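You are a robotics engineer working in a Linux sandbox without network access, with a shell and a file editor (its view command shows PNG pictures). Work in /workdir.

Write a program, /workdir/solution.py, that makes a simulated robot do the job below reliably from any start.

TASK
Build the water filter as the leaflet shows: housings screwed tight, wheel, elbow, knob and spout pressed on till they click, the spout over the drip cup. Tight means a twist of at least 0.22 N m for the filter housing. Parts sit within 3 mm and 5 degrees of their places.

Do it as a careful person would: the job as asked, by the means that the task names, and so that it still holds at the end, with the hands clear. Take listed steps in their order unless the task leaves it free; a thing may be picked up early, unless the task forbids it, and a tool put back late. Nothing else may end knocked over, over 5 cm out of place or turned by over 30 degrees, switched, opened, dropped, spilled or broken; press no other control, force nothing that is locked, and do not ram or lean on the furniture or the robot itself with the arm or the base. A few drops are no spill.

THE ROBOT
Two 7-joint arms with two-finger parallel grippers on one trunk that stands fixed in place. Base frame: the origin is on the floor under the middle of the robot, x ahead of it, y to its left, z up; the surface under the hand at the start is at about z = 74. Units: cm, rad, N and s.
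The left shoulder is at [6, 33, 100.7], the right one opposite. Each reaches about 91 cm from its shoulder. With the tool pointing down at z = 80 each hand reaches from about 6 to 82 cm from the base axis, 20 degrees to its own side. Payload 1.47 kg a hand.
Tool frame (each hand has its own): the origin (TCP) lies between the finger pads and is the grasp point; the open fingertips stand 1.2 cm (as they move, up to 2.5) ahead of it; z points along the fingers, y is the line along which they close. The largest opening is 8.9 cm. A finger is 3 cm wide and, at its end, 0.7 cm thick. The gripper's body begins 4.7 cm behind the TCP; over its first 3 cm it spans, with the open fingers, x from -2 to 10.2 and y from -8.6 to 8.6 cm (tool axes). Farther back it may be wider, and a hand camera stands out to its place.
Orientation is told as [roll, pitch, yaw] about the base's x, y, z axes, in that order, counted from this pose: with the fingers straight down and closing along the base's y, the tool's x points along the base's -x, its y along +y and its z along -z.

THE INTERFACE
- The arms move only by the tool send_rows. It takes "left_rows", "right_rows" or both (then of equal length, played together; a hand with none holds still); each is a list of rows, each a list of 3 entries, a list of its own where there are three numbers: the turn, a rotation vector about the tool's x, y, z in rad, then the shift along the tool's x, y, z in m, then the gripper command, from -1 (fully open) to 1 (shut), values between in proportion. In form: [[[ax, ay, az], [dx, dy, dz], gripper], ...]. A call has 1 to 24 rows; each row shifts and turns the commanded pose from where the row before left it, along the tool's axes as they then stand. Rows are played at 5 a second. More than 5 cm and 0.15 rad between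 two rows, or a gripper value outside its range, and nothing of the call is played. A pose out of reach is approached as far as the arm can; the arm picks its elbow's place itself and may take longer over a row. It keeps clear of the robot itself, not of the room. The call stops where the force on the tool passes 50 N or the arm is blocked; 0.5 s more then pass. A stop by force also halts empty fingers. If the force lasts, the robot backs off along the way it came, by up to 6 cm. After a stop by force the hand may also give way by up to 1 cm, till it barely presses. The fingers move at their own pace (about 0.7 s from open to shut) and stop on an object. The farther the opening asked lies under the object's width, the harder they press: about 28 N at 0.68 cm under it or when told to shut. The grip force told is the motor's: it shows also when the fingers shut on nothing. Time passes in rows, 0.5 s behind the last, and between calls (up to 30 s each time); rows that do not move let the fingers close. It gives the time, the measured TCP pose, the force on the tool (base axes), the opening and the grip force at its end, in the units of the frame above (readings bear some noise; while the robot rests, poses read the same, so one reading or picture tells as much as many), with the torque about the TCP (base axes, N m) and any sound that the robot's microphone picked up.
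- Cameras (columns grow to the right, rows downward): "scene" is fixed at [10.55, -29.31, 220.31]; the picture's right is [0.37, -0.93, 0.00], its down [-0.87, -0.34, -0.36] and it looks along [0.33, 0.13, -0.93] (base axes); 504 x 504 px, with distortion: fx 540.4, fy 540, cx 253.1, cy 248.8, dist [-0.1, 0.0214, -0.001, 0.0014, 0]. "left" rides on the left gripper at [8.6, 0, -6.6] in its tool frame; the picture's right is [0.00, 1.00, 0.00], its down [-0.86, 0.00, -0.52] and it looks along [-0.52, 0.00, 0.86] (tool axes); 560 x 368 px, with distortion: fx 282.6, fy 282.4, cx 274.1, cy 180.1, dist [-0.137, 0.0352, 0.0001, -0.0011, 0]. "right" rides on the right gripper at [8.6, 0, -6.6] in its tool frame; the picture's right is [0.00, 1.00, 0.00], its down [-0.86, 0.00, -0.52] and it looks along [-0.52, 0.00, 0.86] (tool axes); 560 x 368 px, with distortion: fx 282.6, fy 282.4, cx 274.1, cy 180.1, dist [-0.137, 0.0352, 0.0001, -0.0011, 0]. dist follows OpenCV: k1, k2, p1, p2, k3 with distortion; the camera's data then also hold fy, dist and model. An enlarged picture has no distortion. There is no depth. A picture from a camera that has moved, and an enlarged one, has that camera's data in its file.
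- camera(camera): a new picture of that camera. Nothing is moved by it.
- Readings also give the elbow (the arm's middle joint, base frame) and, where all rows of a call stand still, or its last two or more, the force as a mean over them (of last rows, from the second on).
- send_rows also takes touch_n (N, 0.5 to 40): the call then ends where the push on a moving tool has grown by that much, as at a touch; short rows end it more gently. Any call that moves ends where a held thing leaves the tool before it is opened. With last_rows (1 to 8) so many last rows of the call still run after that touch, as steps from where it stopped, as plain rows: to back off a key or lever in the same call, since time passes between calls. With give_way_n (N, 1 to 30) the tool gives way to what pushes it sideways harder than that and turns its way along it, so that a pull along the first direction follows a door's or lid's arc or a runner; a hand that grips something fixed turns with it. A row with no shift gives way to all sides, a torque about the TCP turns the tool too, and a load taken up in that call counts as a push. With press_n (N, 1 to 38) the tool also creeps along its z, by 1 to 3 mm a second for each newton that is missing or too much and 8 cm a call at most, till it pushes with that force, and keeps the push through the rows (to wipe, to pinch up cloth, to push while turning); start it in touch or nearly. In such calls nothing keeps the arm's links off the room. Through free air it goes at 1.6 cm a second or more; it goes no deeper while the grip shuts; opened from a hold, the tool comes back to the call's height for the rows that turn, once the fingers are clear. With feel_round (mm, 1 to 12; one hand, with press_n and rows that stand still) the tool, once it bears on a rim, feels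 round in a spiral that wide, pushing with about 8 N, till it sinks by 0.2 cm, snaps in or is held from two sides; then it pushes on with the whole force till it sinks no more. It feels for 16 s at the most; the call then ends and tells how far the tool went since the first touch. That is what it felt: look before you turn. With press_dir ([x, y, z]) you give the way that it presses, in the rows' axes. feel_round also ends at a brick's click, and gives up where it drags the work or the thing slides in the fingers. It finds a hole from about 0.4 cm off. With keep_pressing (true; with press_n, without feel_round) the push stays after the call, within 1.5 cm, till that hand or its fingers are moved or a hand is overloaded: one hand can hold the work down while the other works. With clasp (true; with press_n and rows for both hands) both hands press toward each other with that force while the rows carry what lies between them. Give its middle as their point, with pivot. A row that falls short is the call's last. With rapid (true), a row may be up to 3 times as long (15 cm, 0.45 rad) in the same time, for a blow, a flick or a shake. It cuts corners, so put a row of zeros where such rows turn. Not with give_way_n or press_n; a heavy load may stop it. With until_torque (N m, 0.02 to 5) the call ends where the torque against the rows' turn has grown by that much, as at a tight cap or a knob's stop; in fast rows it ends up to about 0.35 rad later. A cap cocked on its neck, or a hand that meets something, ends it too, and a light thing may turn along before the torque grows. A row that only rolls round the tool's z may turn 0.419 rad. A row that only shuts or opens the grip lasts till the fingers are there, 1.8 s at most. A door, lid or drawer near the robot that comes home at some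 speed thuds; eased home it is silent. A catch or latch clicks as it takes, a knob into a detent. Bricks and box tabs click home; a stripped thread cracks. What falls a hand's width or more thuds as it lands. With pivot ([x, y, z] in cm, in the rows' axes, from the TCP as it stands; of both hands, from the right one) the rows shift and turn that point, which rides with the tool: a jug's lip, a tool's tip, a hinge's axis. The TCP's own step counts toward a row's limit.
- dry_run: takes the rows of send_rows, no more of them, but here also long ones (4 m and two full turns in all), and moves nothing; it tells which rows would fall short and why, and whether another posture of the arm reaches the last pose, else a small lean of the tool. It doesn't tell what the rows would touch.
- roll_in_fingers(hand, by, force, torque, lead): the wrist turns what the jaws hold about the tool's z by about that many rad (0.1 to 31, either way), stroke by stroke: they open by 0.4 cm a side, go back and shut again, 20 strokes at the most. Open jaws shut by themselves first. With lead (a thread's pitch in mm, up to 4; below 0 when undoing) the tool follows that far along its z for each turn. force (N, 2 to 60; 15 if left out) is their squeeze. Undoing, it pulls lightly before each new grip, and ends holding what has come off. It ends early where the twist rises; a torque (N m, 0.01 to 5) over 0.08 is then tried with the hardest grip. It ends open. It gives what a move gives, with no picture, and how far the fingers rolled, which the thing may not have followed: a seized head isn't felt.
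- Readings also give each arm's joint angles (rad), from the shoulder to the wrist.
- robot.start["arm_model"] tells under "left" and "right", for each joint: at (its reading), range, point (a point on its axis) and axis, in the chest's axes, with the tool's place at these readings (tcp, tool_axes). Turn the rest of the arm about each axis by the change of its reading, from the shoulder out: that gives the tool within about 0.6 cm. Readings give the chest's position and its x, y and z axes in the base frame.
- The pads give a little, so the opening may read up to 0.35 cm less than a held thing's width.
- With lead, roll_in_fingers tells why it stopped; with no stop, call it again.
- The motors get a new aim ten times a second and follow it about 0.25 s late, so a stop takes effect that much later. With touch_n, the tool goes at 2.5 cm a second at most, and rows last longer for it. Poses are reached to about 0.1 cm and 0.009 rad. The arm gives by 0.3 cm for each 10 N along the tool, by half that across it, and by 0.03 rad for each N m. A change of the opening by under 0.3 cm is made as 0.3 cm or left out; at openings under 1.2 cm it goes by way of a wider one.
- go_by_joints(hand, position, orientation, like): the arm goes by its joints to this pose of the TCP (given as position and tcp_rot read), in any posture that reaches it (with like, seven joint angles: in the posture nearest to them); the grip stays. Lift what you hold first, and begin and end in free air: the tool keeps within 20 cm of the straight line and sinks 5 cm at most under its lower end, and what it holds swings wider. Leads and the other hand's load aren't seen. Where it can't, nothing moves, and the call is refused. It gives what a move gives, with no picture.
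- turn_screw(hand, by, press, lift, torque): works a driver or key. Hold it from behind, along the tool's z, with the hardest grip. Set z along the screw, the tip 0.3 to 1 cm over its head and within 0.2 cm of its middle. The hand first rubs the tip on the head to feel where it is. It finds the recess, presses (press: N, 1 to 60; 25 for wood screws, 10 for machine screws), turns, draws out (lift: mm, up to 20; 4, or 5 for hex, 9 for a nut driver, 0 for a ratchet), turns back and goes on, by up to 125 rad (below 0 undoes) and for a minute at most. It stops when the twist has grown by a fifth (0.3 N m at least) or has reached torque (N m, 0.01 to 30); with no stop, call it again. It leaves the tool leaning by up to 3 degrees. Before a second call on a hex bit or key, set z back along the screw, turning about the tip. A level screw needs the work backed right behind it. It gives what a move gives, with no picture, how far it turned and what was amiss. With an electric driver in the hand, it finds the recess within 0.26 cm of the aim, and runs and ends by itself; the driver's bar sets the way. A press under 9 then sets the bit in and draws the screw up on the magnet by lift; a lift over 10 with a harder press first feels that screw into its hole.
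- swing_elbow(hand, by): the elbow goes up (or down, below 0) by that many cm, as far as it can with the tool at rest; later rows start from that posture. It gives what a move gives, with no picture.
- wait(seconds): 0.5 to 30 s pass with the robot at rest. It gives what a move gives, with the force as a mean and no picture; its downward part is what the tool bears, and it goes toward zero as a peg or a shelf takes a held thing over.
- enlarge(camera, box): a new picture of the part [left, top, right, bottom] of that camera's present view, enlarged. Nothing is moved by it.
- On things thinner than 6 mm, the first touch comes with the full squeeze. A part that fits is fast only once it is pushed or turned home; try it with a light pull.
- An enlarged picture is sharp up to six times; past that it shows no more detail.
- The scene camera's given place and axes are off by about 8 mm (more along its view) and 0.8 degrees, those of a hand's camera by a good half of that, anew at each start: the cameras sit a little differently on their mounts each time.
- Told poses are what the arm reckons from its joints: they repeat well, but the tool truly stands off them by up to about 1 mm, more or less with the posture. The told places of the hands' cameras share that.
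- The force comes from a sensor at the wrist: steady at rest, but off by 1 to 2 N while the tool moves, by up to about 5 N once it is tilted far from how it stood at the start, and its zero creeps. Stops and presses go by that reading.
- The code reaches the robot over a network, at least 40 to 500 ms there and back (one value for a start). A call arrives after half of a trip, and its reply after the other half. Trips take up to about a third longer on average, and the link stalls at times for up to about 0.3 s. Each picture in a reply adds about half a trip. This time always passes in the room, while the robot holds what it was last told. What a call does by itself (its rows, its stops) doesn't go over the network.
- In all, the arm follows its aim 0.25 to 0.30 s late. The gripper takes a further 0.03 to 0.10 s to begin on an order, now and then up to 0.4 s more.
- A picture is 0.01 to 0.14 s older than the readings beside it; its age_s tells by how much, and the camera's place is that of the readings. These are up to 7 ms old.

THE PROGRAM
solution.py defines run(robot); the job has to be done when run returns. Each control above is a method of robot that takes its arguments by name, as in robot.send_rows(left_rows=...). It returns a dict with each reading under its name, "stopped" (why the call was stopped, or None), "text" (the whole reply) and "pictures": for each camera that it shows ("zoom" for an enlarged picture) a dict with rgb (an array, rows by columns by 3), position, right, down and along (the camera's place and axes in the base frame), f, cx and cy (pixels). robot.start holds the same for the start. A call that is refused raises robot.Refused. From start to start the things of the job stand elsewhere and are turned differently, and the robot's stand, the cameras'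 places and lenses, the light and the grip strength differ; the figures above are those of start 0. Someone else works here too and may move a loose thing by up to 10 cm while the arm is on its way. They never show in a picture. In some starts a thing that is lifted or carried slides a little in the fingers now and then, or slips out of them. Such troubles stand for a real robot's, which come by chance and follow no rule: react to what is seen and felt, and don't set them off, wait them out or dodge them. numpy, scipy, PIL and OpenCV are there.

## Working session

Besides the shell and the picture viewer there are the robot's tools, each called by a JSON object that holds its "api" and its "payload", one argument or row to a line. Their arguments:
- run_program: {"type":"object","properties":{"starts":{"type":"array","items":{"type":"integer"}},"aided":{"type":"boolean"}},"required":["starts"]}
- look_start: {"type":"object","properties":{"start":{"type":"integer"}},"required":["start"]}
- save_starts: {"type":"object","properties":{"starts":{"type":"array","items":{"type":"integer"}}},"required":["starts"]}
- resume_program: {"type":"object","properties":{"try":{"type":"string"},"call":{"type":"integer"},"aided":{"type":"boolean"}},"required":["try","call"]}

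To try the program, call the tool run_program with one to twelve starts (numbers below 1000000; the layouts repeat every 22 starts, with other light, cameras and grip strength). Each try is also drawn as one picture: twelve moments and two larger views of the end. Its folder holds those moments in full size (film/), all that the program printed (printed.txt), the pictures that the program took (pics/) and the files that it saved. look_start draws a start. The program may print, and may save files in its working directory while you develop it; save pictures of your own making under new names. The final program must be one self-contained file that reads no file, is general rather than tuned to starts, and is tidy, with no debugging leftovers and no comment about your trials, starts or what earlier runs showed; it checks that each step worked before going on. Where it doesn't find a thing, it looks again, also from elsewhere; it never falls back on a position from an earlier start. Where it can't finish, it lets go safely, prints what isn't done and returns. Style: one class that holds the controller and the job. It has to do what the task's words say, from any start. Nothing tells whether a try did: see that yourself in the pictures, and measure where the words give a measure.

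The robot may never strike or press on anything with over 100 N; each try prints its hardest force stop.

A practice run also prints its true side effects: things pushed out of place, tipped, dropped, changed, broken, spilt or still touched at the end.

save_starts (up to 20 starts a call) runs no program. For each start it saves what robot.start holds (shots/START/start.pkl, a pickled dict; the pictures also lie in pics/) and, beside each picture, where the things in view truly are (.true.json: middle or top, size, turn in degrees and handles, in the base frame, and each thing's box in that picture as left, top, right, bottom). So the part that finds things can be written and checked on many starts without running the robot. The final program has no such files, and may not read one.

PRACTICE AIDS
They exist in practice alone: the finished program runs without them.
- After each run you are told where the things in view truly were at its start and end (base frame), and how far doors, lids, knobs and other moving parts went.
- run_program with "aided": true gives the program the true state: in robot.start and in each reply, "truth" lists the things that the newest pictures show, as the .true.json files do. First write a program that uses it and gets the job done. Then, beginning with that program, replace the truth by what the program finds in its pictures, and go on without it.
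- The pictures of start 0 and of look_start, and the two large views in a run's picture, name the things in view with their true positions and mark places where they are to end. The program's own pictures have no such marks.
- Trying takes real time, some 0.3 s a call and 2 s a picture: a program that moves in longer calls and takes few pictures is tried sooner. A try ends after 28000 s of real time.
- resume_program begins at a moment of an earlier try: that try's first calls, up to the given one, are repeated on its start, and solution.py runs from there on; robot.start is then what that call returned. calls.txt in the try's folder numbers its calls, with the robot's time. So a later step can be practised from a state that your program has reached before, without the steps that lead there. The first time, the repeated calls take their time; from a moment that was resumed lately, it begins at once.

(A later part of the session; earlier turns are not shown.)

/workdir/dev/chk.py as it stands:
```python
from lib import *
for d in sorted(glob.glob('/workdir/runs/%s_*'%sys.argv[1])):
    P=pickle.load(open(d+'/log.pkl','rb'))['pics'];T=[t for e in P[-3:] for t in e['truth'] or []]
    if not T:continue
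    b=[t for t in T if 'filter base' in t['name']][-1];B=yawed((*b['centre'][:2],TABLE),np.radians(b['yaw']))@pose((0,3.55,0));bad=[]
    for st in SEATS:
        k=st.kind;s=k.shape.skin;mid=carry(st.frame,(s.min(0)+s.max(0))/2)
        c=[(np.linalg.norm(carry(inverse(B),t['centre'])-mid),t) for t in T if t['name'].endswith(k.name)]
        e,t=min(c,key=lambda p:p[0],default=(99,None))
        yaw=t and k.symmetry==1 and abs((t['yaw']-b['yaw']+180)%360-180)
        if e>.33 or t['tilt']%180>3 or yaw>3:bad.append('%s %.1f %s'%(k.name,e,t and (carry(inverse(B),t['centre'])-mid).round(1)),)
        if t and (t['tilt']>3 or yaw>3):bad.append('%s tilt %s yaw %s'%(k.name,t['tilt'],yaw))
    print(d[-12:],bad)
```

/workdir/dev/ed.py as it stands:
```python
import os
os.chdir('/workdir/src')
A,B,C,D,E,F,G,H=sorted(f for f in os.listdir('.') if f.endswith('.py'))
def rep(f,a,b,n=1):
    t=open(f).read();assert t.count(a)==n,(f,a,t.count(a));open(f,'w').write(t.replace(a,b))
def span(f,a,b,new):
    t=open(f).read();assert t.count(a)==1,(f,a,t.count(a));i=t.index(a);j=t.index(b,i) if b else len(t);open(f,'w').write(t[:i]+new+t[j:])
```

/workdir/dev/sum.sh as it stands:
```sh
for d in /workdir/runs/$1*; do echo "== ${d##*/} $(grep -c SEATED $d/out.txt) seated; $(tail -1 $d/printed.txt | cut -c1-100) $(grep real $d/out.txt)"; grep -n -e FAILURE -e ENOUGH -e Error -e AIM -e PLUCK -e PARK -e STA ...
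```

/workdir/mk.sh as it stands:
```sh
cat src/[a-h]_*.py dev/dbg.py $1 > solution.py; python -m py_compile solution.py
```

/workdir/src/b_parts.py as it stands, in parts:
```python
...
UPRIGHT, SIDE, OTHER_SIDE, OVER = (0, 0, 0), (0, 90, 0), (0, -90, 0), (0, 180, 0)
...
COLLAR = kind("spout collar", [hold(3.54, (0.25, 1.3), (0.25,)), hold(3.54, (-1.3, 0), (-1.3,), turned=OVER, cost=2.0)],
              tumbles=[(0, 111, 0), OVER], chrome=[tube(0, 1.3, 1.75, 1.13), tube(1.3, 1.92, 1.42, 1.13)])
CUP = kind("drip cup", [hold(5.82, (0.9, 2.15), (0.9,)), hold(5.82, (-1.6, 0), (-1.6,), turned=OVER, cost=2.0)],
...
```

```bash
cd /workdir; grep -v -e "^[0-9]" -e route -e "load \[" runs/069_start121/out.txt | cut -c1-170 | sed '/SEATED spout collar/q' | head -90
```

```text
    restored /workdir/ck/31_36_102_59_-11_98_1183.gz 31_35_102_55_5_92_1221
    TAKE spout collar right cost 3.6 lean 15 w 3.54 [ 83.68 -44.44  74.  ]
    refit spout collar [-0.17 -0.    0.  ] 0.01
    FAILURE the spout collar is not where it should be
    FALLEN spout collar [ 82.71 -41.7   75.89] tilt 74.0 0.01 flat False reach 3
    TRUE ([83.7, -44.3, 75.0], 0) ([42.7, -4.8, 75.0], 180)
    refit drip cup [-0.06  0.02  0.  ] 0.78
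    swings [0.64 0.49 0.5  0.42 0.42] [  0.13  -6.68   4.75 -18.16  15.61]
    refit spout [-0.08  0.25  0.  ] 0.64
    FALLEN spout collar [ 76.79 -52.95  77.16] tilt 77.0 -0.3 flat False reach 14
    TRUE ([83.7, -44.3, 75.0], 0) ([42.7, -4.8, 75.0], 180)
    found spout collar
    refit base [-0.03 -0.01  0.  ] 0.72
    refit drip cup [0.05 0.02 0.  ] 0.84
    refit drip grid [-0.02  0.03  0.  ] 0.83
    swings [0.67 0.55 0.5  0.43 0.4 ] [  0.11  -7.86   6.01 -15.2   13.81]
    refit spout [ 0.   -0.05  0.  ] 0.67
    found spout collar (42.6 -4.8 75.9) up -1.0 s 0.89
    FALLEN spout collar [42.66 -4.86 74.96] tilt 180.0 0.86 flat True reach 3
    TRUE ([83.7, -44.3, 75.0], 0) ([42.7, -4.8, 75.0], 180)
    STAGE spout collar 46.8 [43.13 -0.23 76.35]
    TAKE spout collar left cost 4.0 lean 15 w 3.54 [42.66 -4.86 75.92]
    refit spout collar [-0.26  0.02  0.  ] 0.8
    height [ 0.07 -0.01  0.  ]
    refit spout collar [-0.01 -0.06  0.  ] 0.58
    STAGE spout collar 47.0 [43.1   0.   76.35]
    TAKE spout collar left cost 4.2 lean 39 w 3.54 [43.12 -0.29 76.1 ]
    refit spout collar [-0.12 -0.09  0.  ] 0.74
    height [ 0.03  0.06 -0.09]
    refit spout collar [0.1  0.02 0.  ] 0.76
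    STAGE spout collar 47.0 [43.1   0.   76.35]
    TAKE spout collar left cost 4.2 lean 39 w 3.54 [43.2   0.02 76.1 ]
    refit spout collar [ 0.03 -0.    0.  ] 0.75
    height [ 0.05 -0.08 -0.11]
    refit spout collar [ 0.14 -0.12  0.  ] 0.75
    STAGE spout collar 47.0 [43.1   0.   76.35]
    TAKE spout collar left cost 4.2 lean 39 w 3.54 [43.24 -0.12 76.1 ]
    refit spout collar [0.04 0.03 0.  ] 0.75
    height [-0.04 -0.01 -0.11]
    refit spout collar [ 0.06 -0.05  0.  ] 0.74
    STAGE spout collar 47.0 [43.1   0.   76.35]
    TAKE spout collar left cost 4.2 lean 39 w 3.54 [43.16 -0.05 76.1 ]
    refit spout collar [0.03 0.   0.  ] 0.75
    height [-0.07 -0.07 -0.1 ]
    refit spout collar [ 0.04 -0.13  0.  ] 0.74
    STAGE spout collar 47.0 [43.1   0.   76.35]
    TAKE spout collar left cost 4.2 lean 39 w 3.54 [43.14 -0.13 76.1 ]
    refit spout collar [0.01 0.02 0.  ] 0.73
    height [-0.04  0.04 -0.11]
    refit spout collar [ 0.2  -0.09  0.  ] 0.75
    STAGE spout collar 47.0 [43.1   0.   76.35]
    TAKE spout collar left cost 4.2 lean 39 w 3.54 [43.3  -0.09 76.1 ]
    refit spout collar [ 0.04 -0.05  0.  ] 0.75
    height [ 0.05 -0.07 -0.08]
    refit spout collar [0.11 0.09 0.  ] 0.73
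    STAGE spout collar 47.0 [43.1   0.   76.35]
    TAKE spout collar left cost 4.2 lean 39 w 3.54 [43.22  0.09 76.1 ]
    refit spout collar [0.02 0.06 0.  ] 0.72
    height [ 0.03 -0.05 -0.17]
    refit spout collar [ 0.2  -0.23  0.  ] 0.75
    STAGE spout collar 47.0 [43.1   0.   76.35]
    TAKE spout collar left cost 4.2 lean 39 w 3.54 [43.31 -0.23 76.1 ]
    refit spout collar [-0.04 -0.05  0.  ] 0.74
    height [ 0.05  0.01 -0.08]
    refit spout collar [ 0.2  -0.27  0.  ] 0.73
    STAGE spout collar 47.0 [43.1   0.   76.35]
    TAKE spout collar left cost 4.2 lean 39 w 3.54 [43.3  -0.27 76.1 ]
    refit spout collar [ 0.02 -0.05  0.  ] 0.73
    height [ 0.04 -0.02 -0.09]
    refit spout collar [-0.06  0.54  0.  ] 0.33
    STAGE spout collar 47.0 [43.1   0.   76.35]
    TAKE spout collar left cost 4.2 lean 39 w 3.54 [43.04  0.54 76.1 ]
    refit spout collar [0.12 0.66 0.  ] 0.69
    height [-0.02  0.02 -0.11]
    refit spout collar [0.19 0.15 0.  ] 0.73
    real 246 s, cpu 108 s, sim 1698 s
```

```bash
cd /workdir/dev; cat > e85.py <<'E'
from ed import *
rep(B,'tumbles=[(0, 111, 0), OVER], chrome','tumbles=[SIDE, (0, 111, 0), OVER], chrome')
E
python e85.py; cd ..; rm ck/*; cp /tmp/ck_keep/*1183.gz ck/; sh mk.sh dev/x0.py
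```

```text
(no output)
```

{"api": "resume_program", "payload": {
  "try": "runs/066_start121",
  "call": 462,
  "aided": true
}}

```text
start 121: the program ran to its end; ended at 1596 s after 162 calls; force stops 0; side effects: none; picture: runs/070_start121/film.png
truly, at the start (base frame, cm): water filter base middle [62.6, -8.4, 76.4], turned 97.0 degrees; sealing ring middle [43.1, 30.2, 75.4], turned 107.0 degrees; sediment cartridge middle [75.1, 17.9, 77.5], turned -129.0 degrees; cartridge cap middle [35.5, -16.4, 75.1], turned -32.0 degrees; sealing ring middle [45.2, 23.0, 75.4], turned 107.0 degrees; carbon cartridge middle [40.0, -7.5, 77.5], turned 85.0 degrees; cartridge cap middle [64.3, -34.3, 75.1], turned -21.0 degrees; sealing ring middle [47.4, 15.9, 75.4], turned 107.0 degrees; mineral cartridge middle [61.8, 36.2, 77.5], turned 175.0 degrees; cartridge cap middle [58.0, -46.0, 75.1], turned -35.0 degrees; top bar middle [75.4, -8.5, 75.4], turned -90.0 degrees; spout collar middle [83.7, -44.3, 75.0], turned 168.0 degrees; drip cup middle [55.4, -36.5, 75.1], turned -167.0 degrees; drip grid middle [46.9, -42.1, 75.3], turned -126.0 degrees; filter housing middle [88.3, 29.2, 76.7], turned 145.0 degrees; filter housing middle [65.1, 22.7, 76.7], turned 79.0 degrees
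truly, at the end (base frame, cm): water filter base middle [62.6, -8.3, 76.4], turned 96.0 degrees; sealing ring middle [58.7, -11.2, 77.0], turned 114.0 degrees; sediment cartridge middle [59.7, -19.4, 80.3], turned -123.0 degrees; cartridge cap middle [58.8, -11.3, 84.1], turned -42.0 degrees; sealing ring middle [57.8, -3.1, 77.0], turned 114.0 degrees; carbon cartridge middle [58.8, -11.3, 80.3], turned 92.0 degrees; cartridge cap middle [59.8, -19.5, 84.1], turned 1.0 degrees; sealing ring middle [59.7, -19.5, 77.0], turned 62.0 degrees; mineral cartridge middle [57.8, -3.0, 80.3], turned 89.0 degrees; cartridge cap middle [57.8, -3.0, 84.1], turned 16.0 degrees; top bar middle [58.8, -11.2, 88.1], turned -83.0 degrees; spout collar middle [55.5, 4.6, 77.8], turned -134.0 degrees; drip cup middle [66.0, 5.8, 75.9], turned -26.0 degrees; drip grid middle [66.0, 5.8, 76.5], turned 15.0 degrees; filter housing middle [57.8, -3.0, 82.7], turned 70.0 degrees; filter housing middle [59.7, -19.5, 82.7], turned 71.0 degrees
The water filter is built.
```

```bash
cd /workdir; grep -v -e "^[0-9]" -e route -e "load \[" runs/070_start121/out.txt | cut -c1-170 | sed '/SEATED spout collar/q' | sed -n 18,70p
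```

```text
    found spout collar (42.6 -4.9 74.0) up 1.0 s 0.89
    FALLEN spout collar [42.65 -4.87 74.96] tilt 180.0 0.87 flat True reach 3
    TRUE ([83.7, -44.3, 75.0], 0) ([42.7, -4.8, 75.0], 180)
    STAGE spout collar 9.0 [43.52 -0.83 76.  ]
    TAKE spout collar left cost 4.7 lean 30 w 3.54 [42.65 -4.87 75.92]
    refit spout collar [-0.32  0.05  0.  ] 0.71
    ROUTE left 823
    height [-0.03  0.04  0.21]
    refit spout collar [ 0.12 -0.09  0.  ] 0.5
    TAKE spout collar left cost 4.3 lean 30 w 3.54 [43.64 -0.92 75.75]
    refit spout collar [ 0.03 -0.07  0.  ] 0.59
REFUSED go_by_joints go_by_joints was refused (it found no way there; nothing moved)
    by rows 2 [0.46 0.29 0.04 2.11 0.71 0.85 1.1 ] [ 0.12  0.65 -0.03  1.54  0.83  1.67 -2.39] [52.51 10.08 90.2 ] [0.   1.04 0.9 ]
    refit base [-0.09 -0.04  0.  ] 0.75
    off [-0.07 -0.05 -4.72]
    refit base [ 0.   -0.02  0.  ] 0.78
    off [-0.07 -0.01 -2.24]
    height [ 0.   -0.01 -0.06]
    refit base [-0.03  0.03  0.  ] 0.73
    refit spout collar [0.02 0.01 0.15] 0.87
    PLACED spout collar [13.6   1.98  2.95] tilt 0.8 yaw -45.0 0.87
    TRUE [13.67  1.92  3.8 ] z [2.8 4.7] tilt 0 yaw 129.0
    SEATED spout collar
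```

```bash
cd /workdir; cat dev/dry.sh; timeout 570 sh dev/dry.sh 2>&1 | tail -25 | cut -c1-200; rm -f ck/*; sh mk.sh dev/x0.py
```

```text
export OMP_NUM_THREADS=1; cd /workdir/dev; (timeout 570 python dry.py "${1:-range(22,32)}" > /tmp/w1 2>&1 & timeout 570 python dry.py "${2:-range(32,42)}" > /tmp/w2 2>&1; wait); cat /tmp/w1 /tmp/w2
22 21s [8, 21] barL3/45>(39,4,t0) cartL2/45 housL3/60 housR4/60 housL7/33 elboR11/15 elboL3/30 gridR2/30>(44,0,t0) spouR7/15
23 33s [11, 21] barR2/15>(46,2,t0) ringL0/0>(38,18,t0) housL3/60 housL7/30 elboR3/0>(46,-1,t90) elboR10/15 elboL3/15 wheeR6/15 WEAKspouR2/0TURN60 spouR2/15
24 54s [12, 21] barL2/30>(45,2,t0) housL3/60 housL5/15>(37,-12,t90) housL3/60 WEAKspouR2/0TURN60 ROUGHelboR8/30>(41,-1,t90) elboR10/15 elboL2/15 gridR1/15>(44,-0,t0) spouR2/15
25 23s [12, 21] barR1/15>(45,4,t0) elboR10/15 elboL2/15 gridR2/15>(44,-0,t0) WEAKspouR2/0TURN-68 spouR1/15
26 38s [11, 21] barL2/30>(54,3,t0) housL3/60 housL3/60 WEAKspouR2/0TURN60 elboR9/0>(46,-1,t90) elboR10/15 elboL2/15 wheeR9/30 spouR2/15
27 39s [24, 21] housR3/45 housL6/33 spouR1/15TURN-30 elboR15/15 elboR2/15 spouR1/15TURN68 gridR2/15>(45,10,t0) spouR1/15
28 35s [12, 21] barL1/15>(39,-13,t0) housL2/60 housL8/33>(50,2,t90) housR2/60 WEAKspouR2/0TURN60 ROUGHelboR9/0>(46,1,t90) elboL11/60 elboL3/15 cupR12/30 gridR1/15>(44,0,t0) spouR2/15
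29 26s [11, 21] barL2/30>(44,-1,t0) ringL0/0>(52,11,t0) cartL2/45 capR4/45 housL3/60 housL9/30 WEAKspouR2/15TURN68 elboR11/45 elboL2/15 spouR1/15
30 23s [24, 21] housL3/45 elboR10/0 elboL2/15 WEAKspouR2/15TURN68 WEAKspouR3/15TURN15 cupR11/45 spouR9/15
31 27s [12, 21] housL7/33>(39,3,t90) housL3/60 elboR10/15 elboL2/15 spouR6/15
32 34s [24, 21] WEAKspouR2/0TURN22 capR4/60 housL3/60 housL6/30 elboR9/0 elboL5/0 WEAKspouR3/0TURN-98 spouR10/15
33 24s [24, 21] housL3/45 housL3/45 housL6/30>(43,-5,t90) housL3/60 elboL9/0 elboR2/15 WEAKspouR2/0TURN68 spouR2/15
34 41s [23, 21] WEAKspouR2/0TURN60 capR5/60 housR2/60 housL6/30 elboR3/15>(46,10,t90) elboL9/0 elboR8/0 spouR2/15
35 38s [12, 21] barL2/15>(52,-0,t0) housL3/45 housL7/30 elboR14/15>(45,6,t90) elboR10/15 elboL2/15 WEAKspouR3/15TURN68 spouR6/15
36 42s [12, 21] barL2/15>(44,-0,t0) knobL2/15>(52,0,t0) capR4/45 housR3/60 housL7/33 elboR4/15>(46,2,t90) elboR10/15 elboL2/15 spouR7/15
37 45s [12, 21] elboR11/30>(43,-1,t90) cartL3/45 elboR10/15 elboL2/15 WEAKspouR2/0TURN60 spouR2/15
38 42s [12, 21] barR1/0>(44,-1,t0) housL2/60 housL3/60 housL6/15 elboR3/0>(46,2,t90) elboR10/15 elboL2/15 WEAKspouR3/0TURN-75 WEAKspouR12/30TURN-53 collR17/45 gridR3/30>(44,-0,t0) spouR2/15
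39 44s [11, 21] housL9/30 housL6/15>(48,4,t90) housL2/60 elboR10/15 elboL3/15 WEAKspouR2/15TURN68 WEAKspouR3/15TURN15 ROUGHwheeR10/15>(44,1,t0) WEAKspouR5/45TURN-23 spouR3/15
40 20s [9, 21] cartL3/45 capR9/60 housR3/60 housL3/60 housL9/15 ROUGHelboR5/0>(42,-1,t90) elboR10/15 elboL3/30 WEAKspouR2/0TURN60 spouR2/15
41 57s [12, 21] barL1/15>(46,-6,t0) capR3/45 housL6/47>(48,7,t90) housL3/60 WEAKspouR2/15TURN68 elboR6/15>(46,2,t90) elboR10/15 elboL2/15 WEAKspouR2/15TURN-68 WEAKspouR2/15TURN68 gridR1/15>(44,0,t0) s
```

{"api": "run_program", "payload": {
  "starts": [118,126,127,128,129,132,133,134,135,136],
  "aided": true
}}

```text
start 118: the program ran to its end; ended at 1133 s after 523 calls; force stops 0; side effects: none; picture: runs/071_start118/film.png
truly, at the start (base frame, cm): water filter base middle [51.7, 0.5, 76.4], turned -1.0 degrees; sealing ring middle [51.0, 37.9, 75.4], turned 102.0 degrees; sediment cartridge middle [87.4, 35.4, 77.5], turned -33.0 degrees; cartridge cap middle [56.7, -38.4, 75.1], turned 8.0 degrees; sealing ring middle [52.6, 30.6, 75.4], turned 102.0 degrees; carbon cartridge middle [64.1, 20.8, 77.5], turned -116.0 degrees; cartridge cap middle [83.2, -33.7, 75.1], turned 87.0 degrees; sealing ring middle [54.3, 23.2, 75.4], turned 102.0 degrees; mineral cartridge middle [61.6, 14.7, 77.5], turned -112.0 degrees; cartridge cap middle [38.3, -41.9, 75.1], turned -94.0 degrees; top bar middle [73.4, -1.3, 75.4], turned -91.0 degrees; spout collar middle [58.6, -15.3, 75.0], turned 12.0 degrees; drip cup middle [91.2, -31.6, 75.1], turned 79.0 degrees; drip grid middle [46.6, -20.8, 75.3], turned -127.0 degrees; filter housing middle [39.4, 24.9, 76.7], turned 141.0 degrees; filter housing middle [63.1, 35.0,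 76.7], turned -111.0 degrees
truly, at the end (base frame, cm): water filter base middle [51.7, 0.5, 76.4], turned -2.0 degrees; sealing ring middle [49.4, 4.8, 77.0], turned 69.0 degrees; sediment cartridge middle [41.0, 4.9, 80.3], turned -167.0 degrees; cartridge cap middle [41.0, 5.0, 84.1], turned 81.0 degrees; sealing ring middle [57.6, 4.5, 77.0], turned 84.0 degrees; carbon cartridge middle [49.3, 4.7, 80.3], turned -148.0 degrees; cartridge cap middle [49.3, 4.8, 84.1], turned -99.0 degrees; sealing ring middle [41.0, 4.9, 77.0], turned 47.0 degrees; mineral cartridge middle [57.6, 4.5, 80.3], turned -113.0 degrees; cartridge cap middle [57.6, 4.5, 84.1], turned 9.0 degrees; top bar middle [49.3, 4.7, 88.1], turned 179.0 degrees; spout collar middle [65.5, 5.7, 77.8], turned -5.0 degrees; drip cup middle [65.2, -4.8, 75.9], turned 152.0 degrees; drip grid middle [65.1, -4.7, 76.5], turned -98.0 degrees; filter housing middle [41.0, 5.0, 82.7], turned 22.0 degrees; filter housing middle [57.6, 4.5, 82.7], turned 55.0 degrees
The water filter is built.

start 126: the program ran to its end; ended at 1454 s after 660 calls; force stops 0; side effects: none; picture: runs/071_start126/film.png
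truly, at the start (base frame, cm): water filter base middle [61.4, -3.5, 76.4], turned -90.0 degrees; sealing ring middle [55.9, 35.9, 75.4], turned 96.0 degrees; sediment cartridge middle [46.7, 25.8, 77.5], turned -172.0 degrees; cartridge cap middle [45.6, -21.6, 75.1], turned 37.0 degrees; sealing ring middle [56.7, 28.4, 75.4], turned 96.0 degrees; carbon cartridge middle [44.3, 7.4, 77.5], turned -143.0 degrees; cartridge cap middle [62.5, -37.4, 75.1], turned 173.0 degrees; sealing ring middle [57.5, 21.0, 75.4], turned 96.0 degrees; mineral cartridge middle [66.7, 24.2, 77.5], turned -71.0 degrees; cartridge cap middle [81.2, -36.7, 75.1], turned -125.0 degrees; top bar middle [73.4, -10.5, 75.4], turned -93.0 degrees; spout collar middle [88.0, -28.2, 75.0], turned -15.0 degrees; drip cup middle [54.9, -38.0, 75.1], turned -3.0 degrees; drip grid middle [45.6, -47.0, 75.3], turned 8.0 degrees; filter housing middle [68.3, 33.6, 76.7], turned -3.0 degrees; filter housing middle [82.4, 29.9, 76.7], turned 101.0 degrees
truly, at the end (base frame, cm): water filter base middle [61.3, -3.4, 76.4], turned -90.0 degrees; sealing ring middle [65.5, -9.2, 77.0], turned 99.0 degrees; sediment cartridge middle [65.5, 7.4, 80.3], turned -173.0 degrees; sealing ring middle [65.4, -0.8, 77.0], turned 22.0 degrees; carbon cartridge middle [65.5, -0.8, 80.3], turned -128.0 degrees; cartridge cap middle [65.5, -0.8, 84.1], turned -172.0 degrees; sealing ring middle [65.5, 7.4, 77.0], turned 82.0 degrees; mineral cartridge middle [65.4, -9.2, 80.3], turned -11.0 degrees; cartridge cap middle [65.4, -9.1, 84.1], turned 175.0 degrees; top bar middle [65.5, -0.8, 88.1], turned 90.0 degrees; spout collar middle [66.8, -16.9, 77.8], turned 60.0 degrees; drip cup middle [56.4, -17.0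, 75.9], turned 146.0 degrees; drip grid middle [56.5, -17.1, 76.5], turned 98.0 degrees; filter housing middle [65.4, 7.4, 82.7], turned 126.0 degrees; filter housing middle [65.4, -9.2, 82.7], turned 150.0 degrees; filter housing middle [65.4, -0.9, 82.7], turned 7.0 degrees
The water filter is built.

start 127: the program ran to its end; ended at 1499 s after 619 calls; force stops 0; side effects: none; picture: runs/071_start127/film.png
truly, at the start (base frame, cm): water filter base middle [61.4, -8.5, 76.4], turned -90.0 degrees; sealing ring middle [46.6, 30.4, 75.4], turned 86.0 degrees; sediment cartridge middle [79.4, 18.1, 77.5], turned -137.0 degrees; cartridge cap middle [45.6, -31.2, 75.1], turned 41.0 degrees; sealing ring middle [46.0, 23.0, 75.4], turned 86.0 degrees; carbon cartridge middle [62.0, 14.4, 77.5], turned 9.0 degrees; cartridge cap middle [46.3, -42.1, 75.1], turned 129.0 degrees; sealing ring middle [45.4, 15.5, 75.4], turned 86.0 degrees; mineral cartridge middle [35.5, 26.6, 77.5], turned -94.0 degrees; cartridge cap middle [64.1, -49.0, 75.1], turned -51.0 degrees; top bar middle [74.0, -17.6, 75.4], turned -92.0 degrees; spout collar middle [37.1, -13.6, 75.0], turned -167.0 degrees; drip cup middle [46.2, -9.0, 75.1], turned -58.0 degrees; drip grid middle [53.9, -43.7, 75.3], turned 101.0 degrees; filter housing middle [80.4, 10.1, 76.7], turned -172.0 degrees; filter housing middle [85.8, 31.8, 76.7], turned -95.0 degrees
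truly, at the end (base frame, cm): water filter base middle [60.9, -8.4, 76.4], turned -88.0 degrees; sealing ring middle [64.9, -5.7, 77.0], turned 100.0 degrees; sediment cartridge middle [64.8, 2.5, 80.3], turned 150.0 degrees; cartridge cap middle [64.8, 2.4, 84.1], turned 117.0 degrees; sealing ring middle [65.2, -14.2, 77.0], turned 114.0 degrees; sealing ring middle [64.7, 2.5, 77.0], turned 71.0 degrees; mineral cartridge middle [65.2, -14.1, 80.3], turned 3.0 degrees; cartridge cap middle [65.2, -14.1, 84.1], turned -5.0 degrees; top bar middle [65.0, -5.8, 88.1], turned -88.0 degrees; spout collar middle [66.7, -21.8, 77.8], turned -134.0 degrees; drip cup middle [56.5, -22.1, 75.9], turned 33.0 degrees; drip grid middle [56.5, -22.1, 76.5], turned -123.0 degrees; filter housing middle [65.2, -14.1, 82.7], turned -74.0 degrees; filter housing middle [65.0, -5.8, 82.7], turned -144.0 degrees; filter housing middle [64.7, 2.5, 82.7], turned 83.0 degrees; month wheel middle [65.0, -5.8, 89.6], turned -94.0 degrees
The water filter is built.

start 128: the program ran to its end; ended at 1479 s after 614 calls; force stops 0; side effects: none; picture: runs/071_start128/film.png
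truly, at the start (base frame, cm): water filter base middle [61.4, -13.5, 76.4], turned -90.0 degrees; sealing ring middle [49.6, 27.2, 75.4], turned 105.0 degrees; sediment cartridge middle [49.3, -8.1, 77.5], turned -163.0 degrees; cartridge cap middle [47.7, -18.1, 75.1], turned -17.0 degrees; sealing ring middle [51.6, 19.9, 75.4], turned 105.0 degrees; carbon cartridge middle [73.3, 23.6, 77.5], turned 83.0 degrees; cartridge cap middle [55.3, -53.0, 75.1], turned 62.0 degrees; sealing ring middle [53.5, 12.7, 75.4], turned 105.0 degrees; mineral cartridge middle [87.2, 14.9, 77.5], turned 14.0 degrees; cartridge cap middle [43.5, -51.9, 75.1], turned -27.0 degrees; top bar middle [75.8, -17.2, 75.4], turned -93.0 degrees; spout collar middle [85.6, -39.0, 75.0], turned 75.0 degrees; drip cup middle [42.5, -35.9, 75.1], turned 112.0 degrees; drip grid middle [54.6, -41.4, 75.3], turned -159.0 degrees; filter housing middle [36.5, 17.5, 76.7], turned 30.0 degrees; filter housing middle [63.2, 19.3, 76.7], turned -2.0 degrees
truly, at the end (base frame, cm): water filter base middle [61.3, -13.5, 76.4], turned -90.0 degrees; sealing ring middle [65.5, -19.2, 77.0], turned 37.0 degrees; sediment cartridge middle [65.4, -2.7, 80.3], turned -134.0 degrees; sealing ring middle [65.4, -11.0, 77.0], turned 60.0 degrees; carbon cartridge middle [65.4, -11.0, 80.3], turned 98.0 degrees; cartridge cap middle [65.5, -19.3, 84.1], turned 150.0 degrees; sealing ring middle [65.4, -2.7, 77.0], turned 80.0 degrees; mineral cartridge middle [65.4, -19.3, 80.3], turned -30.0 degrees; top bar middle [65.5, -11.0, 88.1], turned -90.0 degrees; spout collar middle [66.9, -27.0, 77.8], turned 150.0 degrees; drip cup middle [56.5, -27.1, 75.9], turned -98.0 degrees; drip grid middle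 [56.5, -27.1, 76.5], turned -24.0 degrees; filter housing middle [65.4, -2.7, 82.7], turned -149.0 degrees; filter housing middle [65.4, -11.0, 82.7], turned 113.0 degrees; filter housing middle [65.4, -19.3, 82.7], turned 133.0 degrees; month wheel middle [65.5, -11.0, 89.6], turned 90.0 degrees
The water filter is built.

start 129: the program ran to its end; ended at 1631 s after 658 calls; force stops 0; side effects: none; picture: runs/071_start129/film.png
truly, at the start (base frame, cm): water filter base middle [61.4, -3.5, 76.4], turned -90.0 degrees; sealing ring middle [46.7, 31.1, 75.4], turned 71.0 degrees; sediment cartridge middle [49.5, 40.8, 77.5], turned -39.0 degrees; cartridge cap middle [43.9, -43.9, 75.1], turned -16.0 degrees; sealing ring middle [44.2, 24.0, 75.4], turned 71.0 degrees; carbon cartridge middle [44.5, 2.0, 77.5], turned 127.0 degrees; cartridge cap middle [52.1, -36.8, 75.1], turned 72.0 degrees; sealing ring middle [41.7, 16.9, 75.4], turned 71.0 degrees; mineral cartridge middle [64.0, 35.6, 77.5], turned 73.0 degrees; cartridge cap middle [74.6, -19.7, 75.1], turned 43.0 degrees; top bar middle [75.3, 5.3, 75.4], turned -94.0 degrees; spout collar middle [61.1, -45.4, 75.0], turned -118.0 degrees; drip cup middle [46.0, -22.7, 75.1], turned -109.0 degrees; drip grid middle [80.3, -36.9, 75.3], turned 98.0 degrees; filter housing middle [88.2, 32.6, 76.7], turned 159.0 degrees; filter housing middle [78.8, 25.5, 76.7], turned 86.0 degrees
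truly, at the end (base frame, cm): water filter base middle [61.4, -3.5, 76.4], turned -90.0 degrees; sealing ring middle [65.4, -0.9, 77.0], turned 74.0 degrees; sediment cartridge middle [65.5, 7.4, 80.3], turned -55.0 degrees; cartridge cap middle [65.5, -0.8, 84.1], turned 119.0 degrees; sealing ring middle [65.5, -9.3, 77.0], turned 83.0 degrees; carbon cartridge middle [65.5, -0.9, 80.3], turned 141.0 degrees; cartridge cap middle [65.5, -9.2, 84.1], turned 152.0 degrees; sealing ring middle [65.5, 7.4, 77.0], turned 91.0 degrees; mineral cartridge middle [65.5, -9.2, 80.3], turned 134.0 degrees; cartridge cap middle [65.5, 7.4, 84.1], turned 59.0 degrees; top bar middle [65.5, -0.9, 88.1], turned 90.0 degrees; spout collar middle [66.9, -17.0, 77.8], turned -73.0 degrees; drip cup middle [56.5, -17.0, 75.9], turned 12.0 degrees; drip grid middle [56.6, -17.0, 76.5], turned 83.0 degrees; filter housing middle [65.5, -9.2, 82.7], turned 114.0 degrees; filter housing middle [65.5, -0.9, 82.7], turned 166.0 degrees
The water filter is built.

start 132: the program ran to its end; ended at 1410 s after 640 calls; force stops 0; side effects: none; picture: runs/071_start132/film.png
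truly, at the start (base frame, cm): water filter base middle [62.9, -14.2, 76.4], turned -86.0 degrees; sealing ring middle [47.8, 28.2, 75.4], turned 95.0 degrees; sediment cartridge middle [92.6, 25.4, 77.5], turned 107.0 degrees; cartridge cap middle [86.9, -40.4, 75.1], turned -107.0 degrees; sealing ring middle [48.5, 20.7, 75.4], turned 95.0 degrees; carbon cartridge middle [46.1, -0.8, 77.5], turned 16.0 degrees; cartridge cap middle [48.0, -47.4, 75.1], turned -41.0 degrees; sealing ring middle [49.1, 13.3, 75.4], turned 95.0 degrees; mineral cartridge middle [70.4, 26.5, 77.5], turned 25.0 degrees; cartridge cap middle [56.3, -50.3, 75.1], turned -76.0 degrees; top bar middle [75.4, -13.5, 75.4], turned -90.0 degrees; spout collar middle [47.6, -25.9, 75.0], turned -167.0 degrees; drip cup middle [40.2, -13.4, 75.1], turned 115.0 degrees; drip grid middle [86.0, -51.9, 75.3], turned 15.0 degrees; filter housing middle [65.8, 19.6, 76.7], turned 3.0 degrees; filter housing middle [70.3, 10.4, 76.7], turned 9.0 degrees
truly, at the end (base frame, cm): water filter base middle [62.8, -14.2, 76.4], turned -86.0 degrees; sealing ring middle [67.3, -19.7, 77.0], turned 139.0 degrees; sediment cartridge middle [66.2, -3.1, 80.3], turned -6.0 degrees; cartridge cap middle [67.3, -19.7, 84.1], turned -12.0 degrees; sealing ring middle [66.8, -11.4, 77.0], turned 26.0 degrees; carbon cartridge middle [66.8, -11.4, 80.3], turned 140.0 degrees; sealing ring middle [66.1, -3.2, 77.0], turned 83.0 degrees; mineral cartridge middle [67.3, -19.7, 80.3], turned -76.0 degrees; cartridge cap middle [66.8, -11.4, 84.1], turned 18.0 degrees; top bar middle [66.8, -11.4, 88.1], turned -86.0 degrees; spout collar middle [69.3, -27.4, 77.8], turned 17.0 degrees; drip cup middle [58.9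, -28.1, 75.9], turned -136.0 degrees; drip grid middle [59.0, -28.1, 76.5], turned 69.0 degrees; filter housing middle [66.2, -3.1, 82.7], turned 118.0 degrees; filter housing middle [66.8, -11.4, 82.7], turned -109.0 degrees; filter housing middle [67.4, -19.7, 82.7], turned 126.0 degrees
The water filter is built.

start 133: the program ran to its end; ended at 1414 s after 609 calls; force stops 0; side effects: none; picture: runs/071_start133/film.png
truly, at the start (base frame, cm): water filter base middle [61.4, -8.5, 76.4], turned -90.0 degrees; sealing ring middle [56.0, 32.5, 75.4], turned 88.0 degrees; sediment cartridge middle [43.9, 10.4, 77.5], turned 54.0 degrees; cartridge cap middle [46.4, -50.7, 75.1], turned 31.0 degrees; sealing ring middle [55.8, 25.0, 75.4], turned 88.0 degrees; carbon cartridge middle [42.2, -4.8, 77.5], turned 167.0 degrees; cartridge cap middle [38.0, -17.4, 75.1], turned -134.0 degrees; sealing ring middle [55.6, 17.5, 75.4], turned 88.0 degrees; mineral cartridge middle [74.8, 11.0, 77.5], turned -68.0 degrees; cartridge cap middle [46.8, -27.4, 75.1], turned 96.0 degrees; top bar middle [76.3, -4.5, 75.4], turned -89.0 degrees; spout collar middle [74.2, -20.6, 75.0], turned 111.0 degrees; drip cup middle [46.7, -15.2, 75.1], turned -94.0 degrees; drip grid middle [55.9, -42.0, 75.3], turned 74.0 degrees; filter housing middle [46.3, 34.6, 76.7], turned 89.0 degrees; filter housing middle [84.4, 23.4, 76.7], turned 92.0 degrees
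truly, at the end (base frame, cm): water filter base middle [61.3, -8.5, 76.4], turned -90.0 degrees; sealing ring middle [65.3, -14.3, 77.0], turned -18.0 degrees; cartridge cap middle [65.4, -14.3, 84.1], turned 137.0 degrees; sealing ring middle [65.4, 2.3, 77.0], turned 79.0 degrees; carbon cartridge middle [65.5, -6.0, 80.3], turned -44.0 degrees; sealing ring middle [65.4, -6.0, 77.0], turned 105.0 degrees; mineral cartridge middle [65.5, -14.3, 80.3], turned -53.0 degrees; top bar middle [65.5, -6.0, 88.1], turned 90.0 degrees; spout collar middle [66.8, -22.1, 77.8], turned 96.0 degrees; drip cup middle [56.4, -22.1, 75.9], turned 11.0 degrees; drip grid middle [56.5, -22.1, 76.5], turned -151.0 degrees; filter housing middle [65.5, 2.3, 82.7], turned 126.0 degrees; filter housing middle [65.4, -14.3, 82.7], turned 135.0 degrees; filter housing middle [65.4, -6.0, 82.7], turned -164.0 degrees; month wheel middle [65.5, -6.0, 89.6], turned -153.0 degrees; inlet elbow middle [66.2, 7.7, 78.9], turned -91.0 degrees
The water filter is built.

start 134: the program ran to its end; ended at 1614 s after 640 calls; force stops 0; side effects: none; picture: runs/071_start134/film.png
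truly, at the start (base frame, cm): water filter base middle [62.2, -2.7, 76.4], turned -94.0 degrees; sealing ring middle [54.4, 35.5, 75.4], turned 90.0 degrees; sediment cartridge middle [34.9, 24.6, 77.5], turned -12.0 degrees; cartridge cap middle [62.9, -27.4, 75.1], turned -177.0 degrees; sealing ring middle [54.4, 28.0, 75.4], turned 90.0 degrees; carbon cartridge middle [48.5, 10.9, 77.5], turned 78.0 degrees; cartridge cap middle [62.8, -33.3, 75.1], turned 180.0 degrees; sealing ring middle [54.4, 20.5, 75.4], turned 90.0 degrees; mineral cartridge middle [43.9, 36.6, 77.5], turned -96.0 degrees; cartridge cap middle [62.6, -44.4, 75.1], turned -147.0 degrees; top bar middle [75.7, -7.0, 75.4], turned -86.0 degrees; spout collar middle [48.0, -5.6, 75.0], turned 178.0 degrees; drip cup middle [56.0, -35.4, 75.1], turned 94.0 degrees; drip grid middle [41.2, -41.4, 75.3], turned 150.0 degrees; filter housing middle [85.2, 24.2, 76.7], turned 6.0 degrees; filter housing middle [86.6, 37.1, 76.7], turned 155.0 degrees
truly, at the end (base frame, cm): water filter base middle [62.2, -2.6, 76.4], turned -94.0 degrees; sealing ring middle [66.5, -0.4, 77.0], turned 87.0 degrees; sediment cartridge middle [67.0, 7.8, 80.3], turned -16.0 degrees; cartridge cap middle [67.1, 7.8, 84.1], turned 109.0 degrees; sealing ring middle [67.0, 7.9, 77.0], turned 71.0 degrees; carbon cartridge middle [66.5, -0.4, 80.3], turned 74.0 degrees; cartridge cap middle [66.6, -0.4, 84.1], turned -155.0 degrees; sealing ring middle [65.9, -8.8, 77.0], turned 102.0 degrees; mineral cartridge middle [65.9, -8.7, 80.3], turned -25.0 degrees; cartridge cap middle [65.9, -8.6, 84.1], turned -76.0 degrees; top bar middle [66.5, -0.5, 88.1], turned -94.0 degrees; spout collar middle [66.7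, -16.5, 77.8], turned -125.0 degrees; drip cup middle [56.4, -15.9, 75.9], turned 150.0 degrees; drip grid middle [56.5, -15.9, 76.5], turned -94.0 degrees; filter housing middle [67.0, 7.8, 82.7], turned 90.0 degrees; filter housing middle [65.9, -8.7, 82.7], turned 99.0 degrees
The water filter is built.

start 135: the program ran to its end; ended at 1340 s after 621 calls; force stops 0; side effects: none; picture: runs/071_start135/film.png
truly, at the start (base frame, cm): water filter base middle [61.4, -3.5, 76.4], turned -90.0 degrees; sealing ring middle [54.4, 35.5, 75.4], turned 90.0 degrees; sediment cartridge middle [83.6, 21.8, 77.5], turned -102.0 degrees; cartridge cap middle [47.3, -4.4, 75.1], turned 124.0 degrees; sealing ring middle [54.4, 28.0, 75.4], turned 90.0 degrees; carbon cartridge middle [37.7, 8.1, 77.5], turned 68.0 degrees; cartridge cap middle [53.1, -26.7, 75.1], turned -171.0 degrees; sealing ring middle [54.4, 20.5, 75.4], turned 90.0 degrees; mineral cartridge middle [61.6, 27.9, 77.5], turned 55.0 degrees; cartridge cap middle [37.9, -29.4, 75.1], turned 109.0 degrees; top bar middle [74.6, -8.7, 75.4], turned -98.0 degrees; spout collar middle [47.6, -16.8, 75.0], turned -6.0 degrees; drip cup middle [38.7, -10.9, 75.1], turned 10.0 degrees; drip grid middle [45.7, -43.0, 75.3], turned -75.0 degrees; filter housing middle [72.0, 28.3, 76.7], turned -57.0 degrees; filter housing middle [43.2, 31.3, 76.7], turned -135.0 degrees
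truly, at the end (base frame, cm): water filter base middle [61.3, -3.4, 76.4], turned -90.0 degrees; sealing ring middle [65.4, -0.9, 77.0], turned 80.0 degrees; sediment cartridge middle [65.5, 7.3, 80.3], turned 122.0 degrees; sealing ring middle [65.4, 7.4, 77.0], turned 74.0 degrees; carbon cartridge middle [65.4, -0.9, 80.3], turned 82.0 degrees; cartridge cap middle [65.4, -0.9, 84.1], turned -138.0 degrees; sealing ring middle [65.4, -9.2, 77.0], turned 104.0 degrees; mineral cartridge middle [65.4, -9.2, 80.3], turned 115.0 degrees; cartridge cap middle [65.4, -9.2, 84.1], turned 110.0 degrees; top bar middle [65.5, -1.0, 88.1], turned -90.0 degrees; spout collar middle [66.7, -17.1, 77.8], turned 85.0 degrees; drip cup middle [56.4, -17.1, 75.9], turned 10.0 degrees; drip grid middle [56.4, -17.0, 76.5], turned 30.0 degrees; filter housing middle [65.4, -1.0, 82.7], turned -154.0 degrees; filter housing middle [65.4, -9.3, 82.7], turned 169.0 degrees; filter housing middle [65.5, 7.3, 82.7], turned 63.0 degrees
The water filter is built.

start 136: the program ran to its end; ended at 1260 s after 580 calls; force stops 0; side effects: none; picture: runs/071_start136/film.png
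truly, at the start (base frame, cm): water filter base middle [62.6, -3.3, 76.4], turned -90.0 degrees; sealing ring middle [56.6, 37.1, 75.4], turned 112.0 degrees; sediment cartridge middle [48.6, 21.8, 77.5], turned 25.0 degrees; cartridge cap middle [42.9, -22.6, 75.1], turned 18.0 degrees; sealing ring middle [59.4, 30.1, 75.4], turned 112.0 degrees; carbon cartridge middle [42.3, 12.5, 77.5], turned 78.0 degrees; cartridge cap middle [62.6, -32.6, 75.1], turned -172.0 degrees; sealing ring middle [62.1, 23.1, 75.4], turned 112.0 degrees; mineral cartridge middle [73.0, 24.5, 77.5], turned -175.0 degrees; cartridge cap middle [37.8, -42.3, 75.1], turned -89.0 degrees; top bar middle [74.7, -5.8, 75.4], turned -86.0 degrees; spout collar middle [55.7, -42.0, 75.0], turned -35.0 degrees; drip cup middle [55.2, -32.4, 75.1], turned -81.0 degrees; drip grid middle [46.8, -36.2, 75.3], turned -136.0 degrees; filter housing middle [82.9, 23.5, 76.7], turned -5.0 degrees; filter housing middle [78.8, 35.7, 76.7], turned 22.0 degrees
truly, at the end (base frame, cm): water filter base middle [62.5, -3.2, 76.4], turned -89.0 degrees; sealing ring middle [66.5, 7.7, 77.0], turned 113.0 degrees; sediment cartridge middle [66.5, 7.7, 80.3], turned 27.0 degrees; cartridge cap middle [66.6, 7.7, 84.1], turned 154.0 degrees; sealing ring middle [66.7, -8.9, 77.0], turned 173.0 degrees; carbon cartridge middle [66.6, -0.7, 80.3], turned 78.0 degrees; cartridge cap middle [66.6, -0.7, 84.1], turned -156.0 degrees; sealing ring middle [66.7, -0.6, 77.0], turned 83.0 degrees; mineral cartridge middle [66.7, -9.0, 80.3], turned -160.0 degrees; top bar middle [66.7, -0.6, 88.1], turned 91.0 degrees; spout collar middle [68.2, -16.7, 77.8], turned 55.0 degrees; drip cup middle [57.9,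 -16.8, 75.9], turned -81.0 degrees; drip grid middle [57.9, -16.8, 76.5], turned -1.0 degrees; filter housing middle [66.6, -0.7, 82.7], turned 109.0 degrees; filter housing middle [66.5, 7.6, 82.7], turned 111.0 degrees; filter housing middle [66.7, -9.0, 82.7], turned -171.0 degrees
The water filter is built.
```

```bash
cd /workdir; sh dev/sum.sh 071; cd dev; python chk.py 071 | sed "s/'[a-z ]* 99.0 None',\? \?//g"; rm -rf /tmp/src_071; cp -r ../src /tmp/src_071; rm -rf /tmp/ck_071; cp -r ../ck /tmp/ck_071
```

```text
== 071_start118 20 seated; The water filter is built.     real 723 s, cpu 87 s, sim 1133 s
792:    PLACED elbow [-16.25   0.63   3.07] tilt 0.3 yaw -2.2 0.67
882:    PARK 16.5 10
1026:    PLACED spout [13.59  1.94  2.71] tilt 0.4 yaw -0.4 0.75
== 071_start126 20 seated; The water filter is built.     real 894 s, cpu 128 s, sim 1454 s
96:    STAGE top bar 0.8 [44.   -1.   74.25]
183:    height of ring 6.2/0.3/0.00/0.49
299:    height of ring 6.3/0.3/0.00/0.58
622:    FAILURE the filter housing is not where it should be
869:    STAGE elbow 13.3 [45.64  1.62 75.14]
973:    PLACED elbow [-16.2    0.61   3.03] tilt 0.3 yaw -1.5 0.72
1022:    PARK 30.9 11
1039:    PARK 28.9 8
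1137:    STAGE drip grid 2.8 [44.   -0.   74.25]
1245:    PLACED spout [13.62  1.89  2.87] tilt 0.5 yaw 1.7 0.69
== 071_start127 20 seated; The water filter is built.     real 946 s, cpu 143 s, sim 1499 s
181:    STAGE sealing ring 0.2 [44.    2.   74.25]
217:    FAILURE the fingers did not close on the sealing ring
390:    FAILURE the left arm was stopped on its way
706:    STAGE filter housing 7.4 [49.1   3.37 77.  ]
720:    FAILURE the left arm was stopped on its way
967:    PLACED elbow [-16.22   0.61   3.  ] tilt 0.2 yaw -1.4 0.74
971:    PARK 28.4 10
1207:    PLACED spout [13.64  1.86  2.48] tilt 0.5 yaw 2.2 0.77
== 071_start128 20 seated; The water filter is built.     real 943 s, cpu 146 s, sim 1479 s
194:    STAGE sealing ring 0.2 [44.   -0.   74.25]
785:    PARK 9.0 9
803:    STAGE elbow 17.6 [46.23 -0.61 75.14]
818:    FAILURE the right arm was stopped on its way
854:    FAILURE the fingers did not close on the elbow
960:    PLACED elbow [-16.15   0.56   3.01] tilt 0.5 yaw 1.0 0.74
1170:    PLACED spout [13.61  1.87  2.48] tilt 0.6 yaw -2.8 0.77
1171:    AIM -2.775386445709287
1191:    PLACED spout [13.69  1.88  2.41] tilt 0.7 yaw 0.4 0.79
== 071_start129 20 seated; The water filter is built.     real 990 s, cpu 138 s, sim 1631 s
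106:    STAGE top bar 1.4 [46.   -6.   74.25]
278:    height of ring 6.3/0.3/0.00/0.48
419:    FAILURE the fingers did not close on the cartridge cap
689:    STAGE filter housing 7.5 [49.1   4.37 77.  ]
865:    PARK 7.6 10
883:    STAGE elbow 16.2 [45.64  1.62 75.14]
990:    PLACED elbow [-16.24   0.62   3.02] tilt 0.2 yaw -2.2 0.67
1131:    STAGE drip grid 1.5 [44.    0.   74.25]
1247:    PLACED spout [13.62  1.86  2.44] tilt 0.5 yaw 1.4 0.78
== 071_start132 20 seated; The water filter is built.     real 895 s, cpu 135 s, sim 1410 s
96:    STAGE top bar 3.6 [39.    4.   74.25]
114:    FAILURE the left arm was stopped on its way
256:    STAGE sealing ring 0.2 [51.   -9.   74.25]
460:    FAILURE the fingers did not close on the cartridge cap
691:    FAILURE the left arm was stopped on its way
1014:    PLACED elbow [-16.15   0.59   3.04] tilt 0.7 yaw 1.8 0.83
1140:    STAGE drip grid 2.9 [44.    0.   74.25]
1246:    PLACED spout [13.62  2.17  2.83] tilt 1.2 yaw -2.0 0.58
== 071_start133 20 seated; The water filter is built.     real 867 s, cpu 114 s, sim 1414 s
108:    STAGE top bar 2.5 [46.    2.   74.25]
219:    STAGE sealing ring 0.2 [40.   19.   74.25]
825:    STAGE elbow 13.3 [46.23 -0.61 75.14]
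931:    PLACED elbow [-16.16   0.57   2.96] tilt 0.7 yaw 1.2 0.8
1106:    PARK 1.7 9
1167:    PLACED spout [13.61  1.87  2.45] tilt 0.6 yaw 1.6 0.76
== 071_start134 20 seated; The water filter is built.     real 972 s, cpu 148 s, sim 1613 s
88:    STAGE top bar 2.2 [45.    2.   74.25]
254:    height of ring 6.3/0.3/0.00/0.46
396:    FAILURE the fingers did not close on the cartridge cap
671:    STAGE filter housing 7.7 [ 36.63 -12.1   77.  ]
858:    PARK 9.0 10
876:    PLUCK elbow 7.9
998:    PLACED elbow [-16.25   0.61   3.03] tilt 0.2 yaw -2.5 0.71
1132:    STAGE drip grid 1.8 [44.   -0.   74.25]
1243:    PLACED spout [13.58  1.96  2.66] tilt 0.1 yaw 0.9 0.74
== 071_start135 20 seated; The water filter is built.     real 858 s, cpu 122 s, sim 1340 s
102:    STAGE top bar 1.6 [45.    4.   74.25]
856:    PLACED elbow [-16.2    0.61   3.02] tilt 0.5 yaw -1.3 0.64
874:    FAILURE the fingers did not close on the wheel
911:    FAILURE the fingers did not close on the wheel
1075:    STAGE drip grid 2.0 [44.   -0.   74.25]
1143:    PARK 0.3 9
1209:    PLACED spout [13.59  1.77  2.34] tilt 1.0 yaw 0.5 0.74
== 071_start136 20 seated; The water filter is built.     real 816 s, cpu 124 s, sim 1260 s
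90:    STAGE top bar 2.2 [54.    3.   74.25]
675:    FAILURE the fingers did not close on the top bar
783:    PARK 10.7 9
806:    STAGE elbow 19.5 [46.23 -0.61 75.14]
915:    PLACED elbow [-16.24   0.6    3.03] tilt 0.2 yaw -2.3 0.7
1128:    PLACED spout [13.63  1.85  2.45] tilt 0.7 yaw 1.1 0.74
071_start118 []
071_start126 ['filter housing 8.3 [-8.3 -0.   0. ]', ]
071_start127 ['mineral cartridge tilt 180 yaw False', 'filter housing 8.4 [8.4 0.  0. ]', ]
071_start128 []
071_start129 ['filter housing 8.2 [ 8.2 -0.1  0. ]', ]
071_start132 ['filter housing 8.3 [-8.3  0.   0. ]', ]
071_start133 []
071_start134 ['filter housing 8.2 [-8.2 -0.1  0. ]', ]
071_start135 ['filter housing 8.4 [ 8.4 -0.   0. ]', ]
071_start136 ['filter housing 8.2 [-8.2 -0.   0. ]', ]
```

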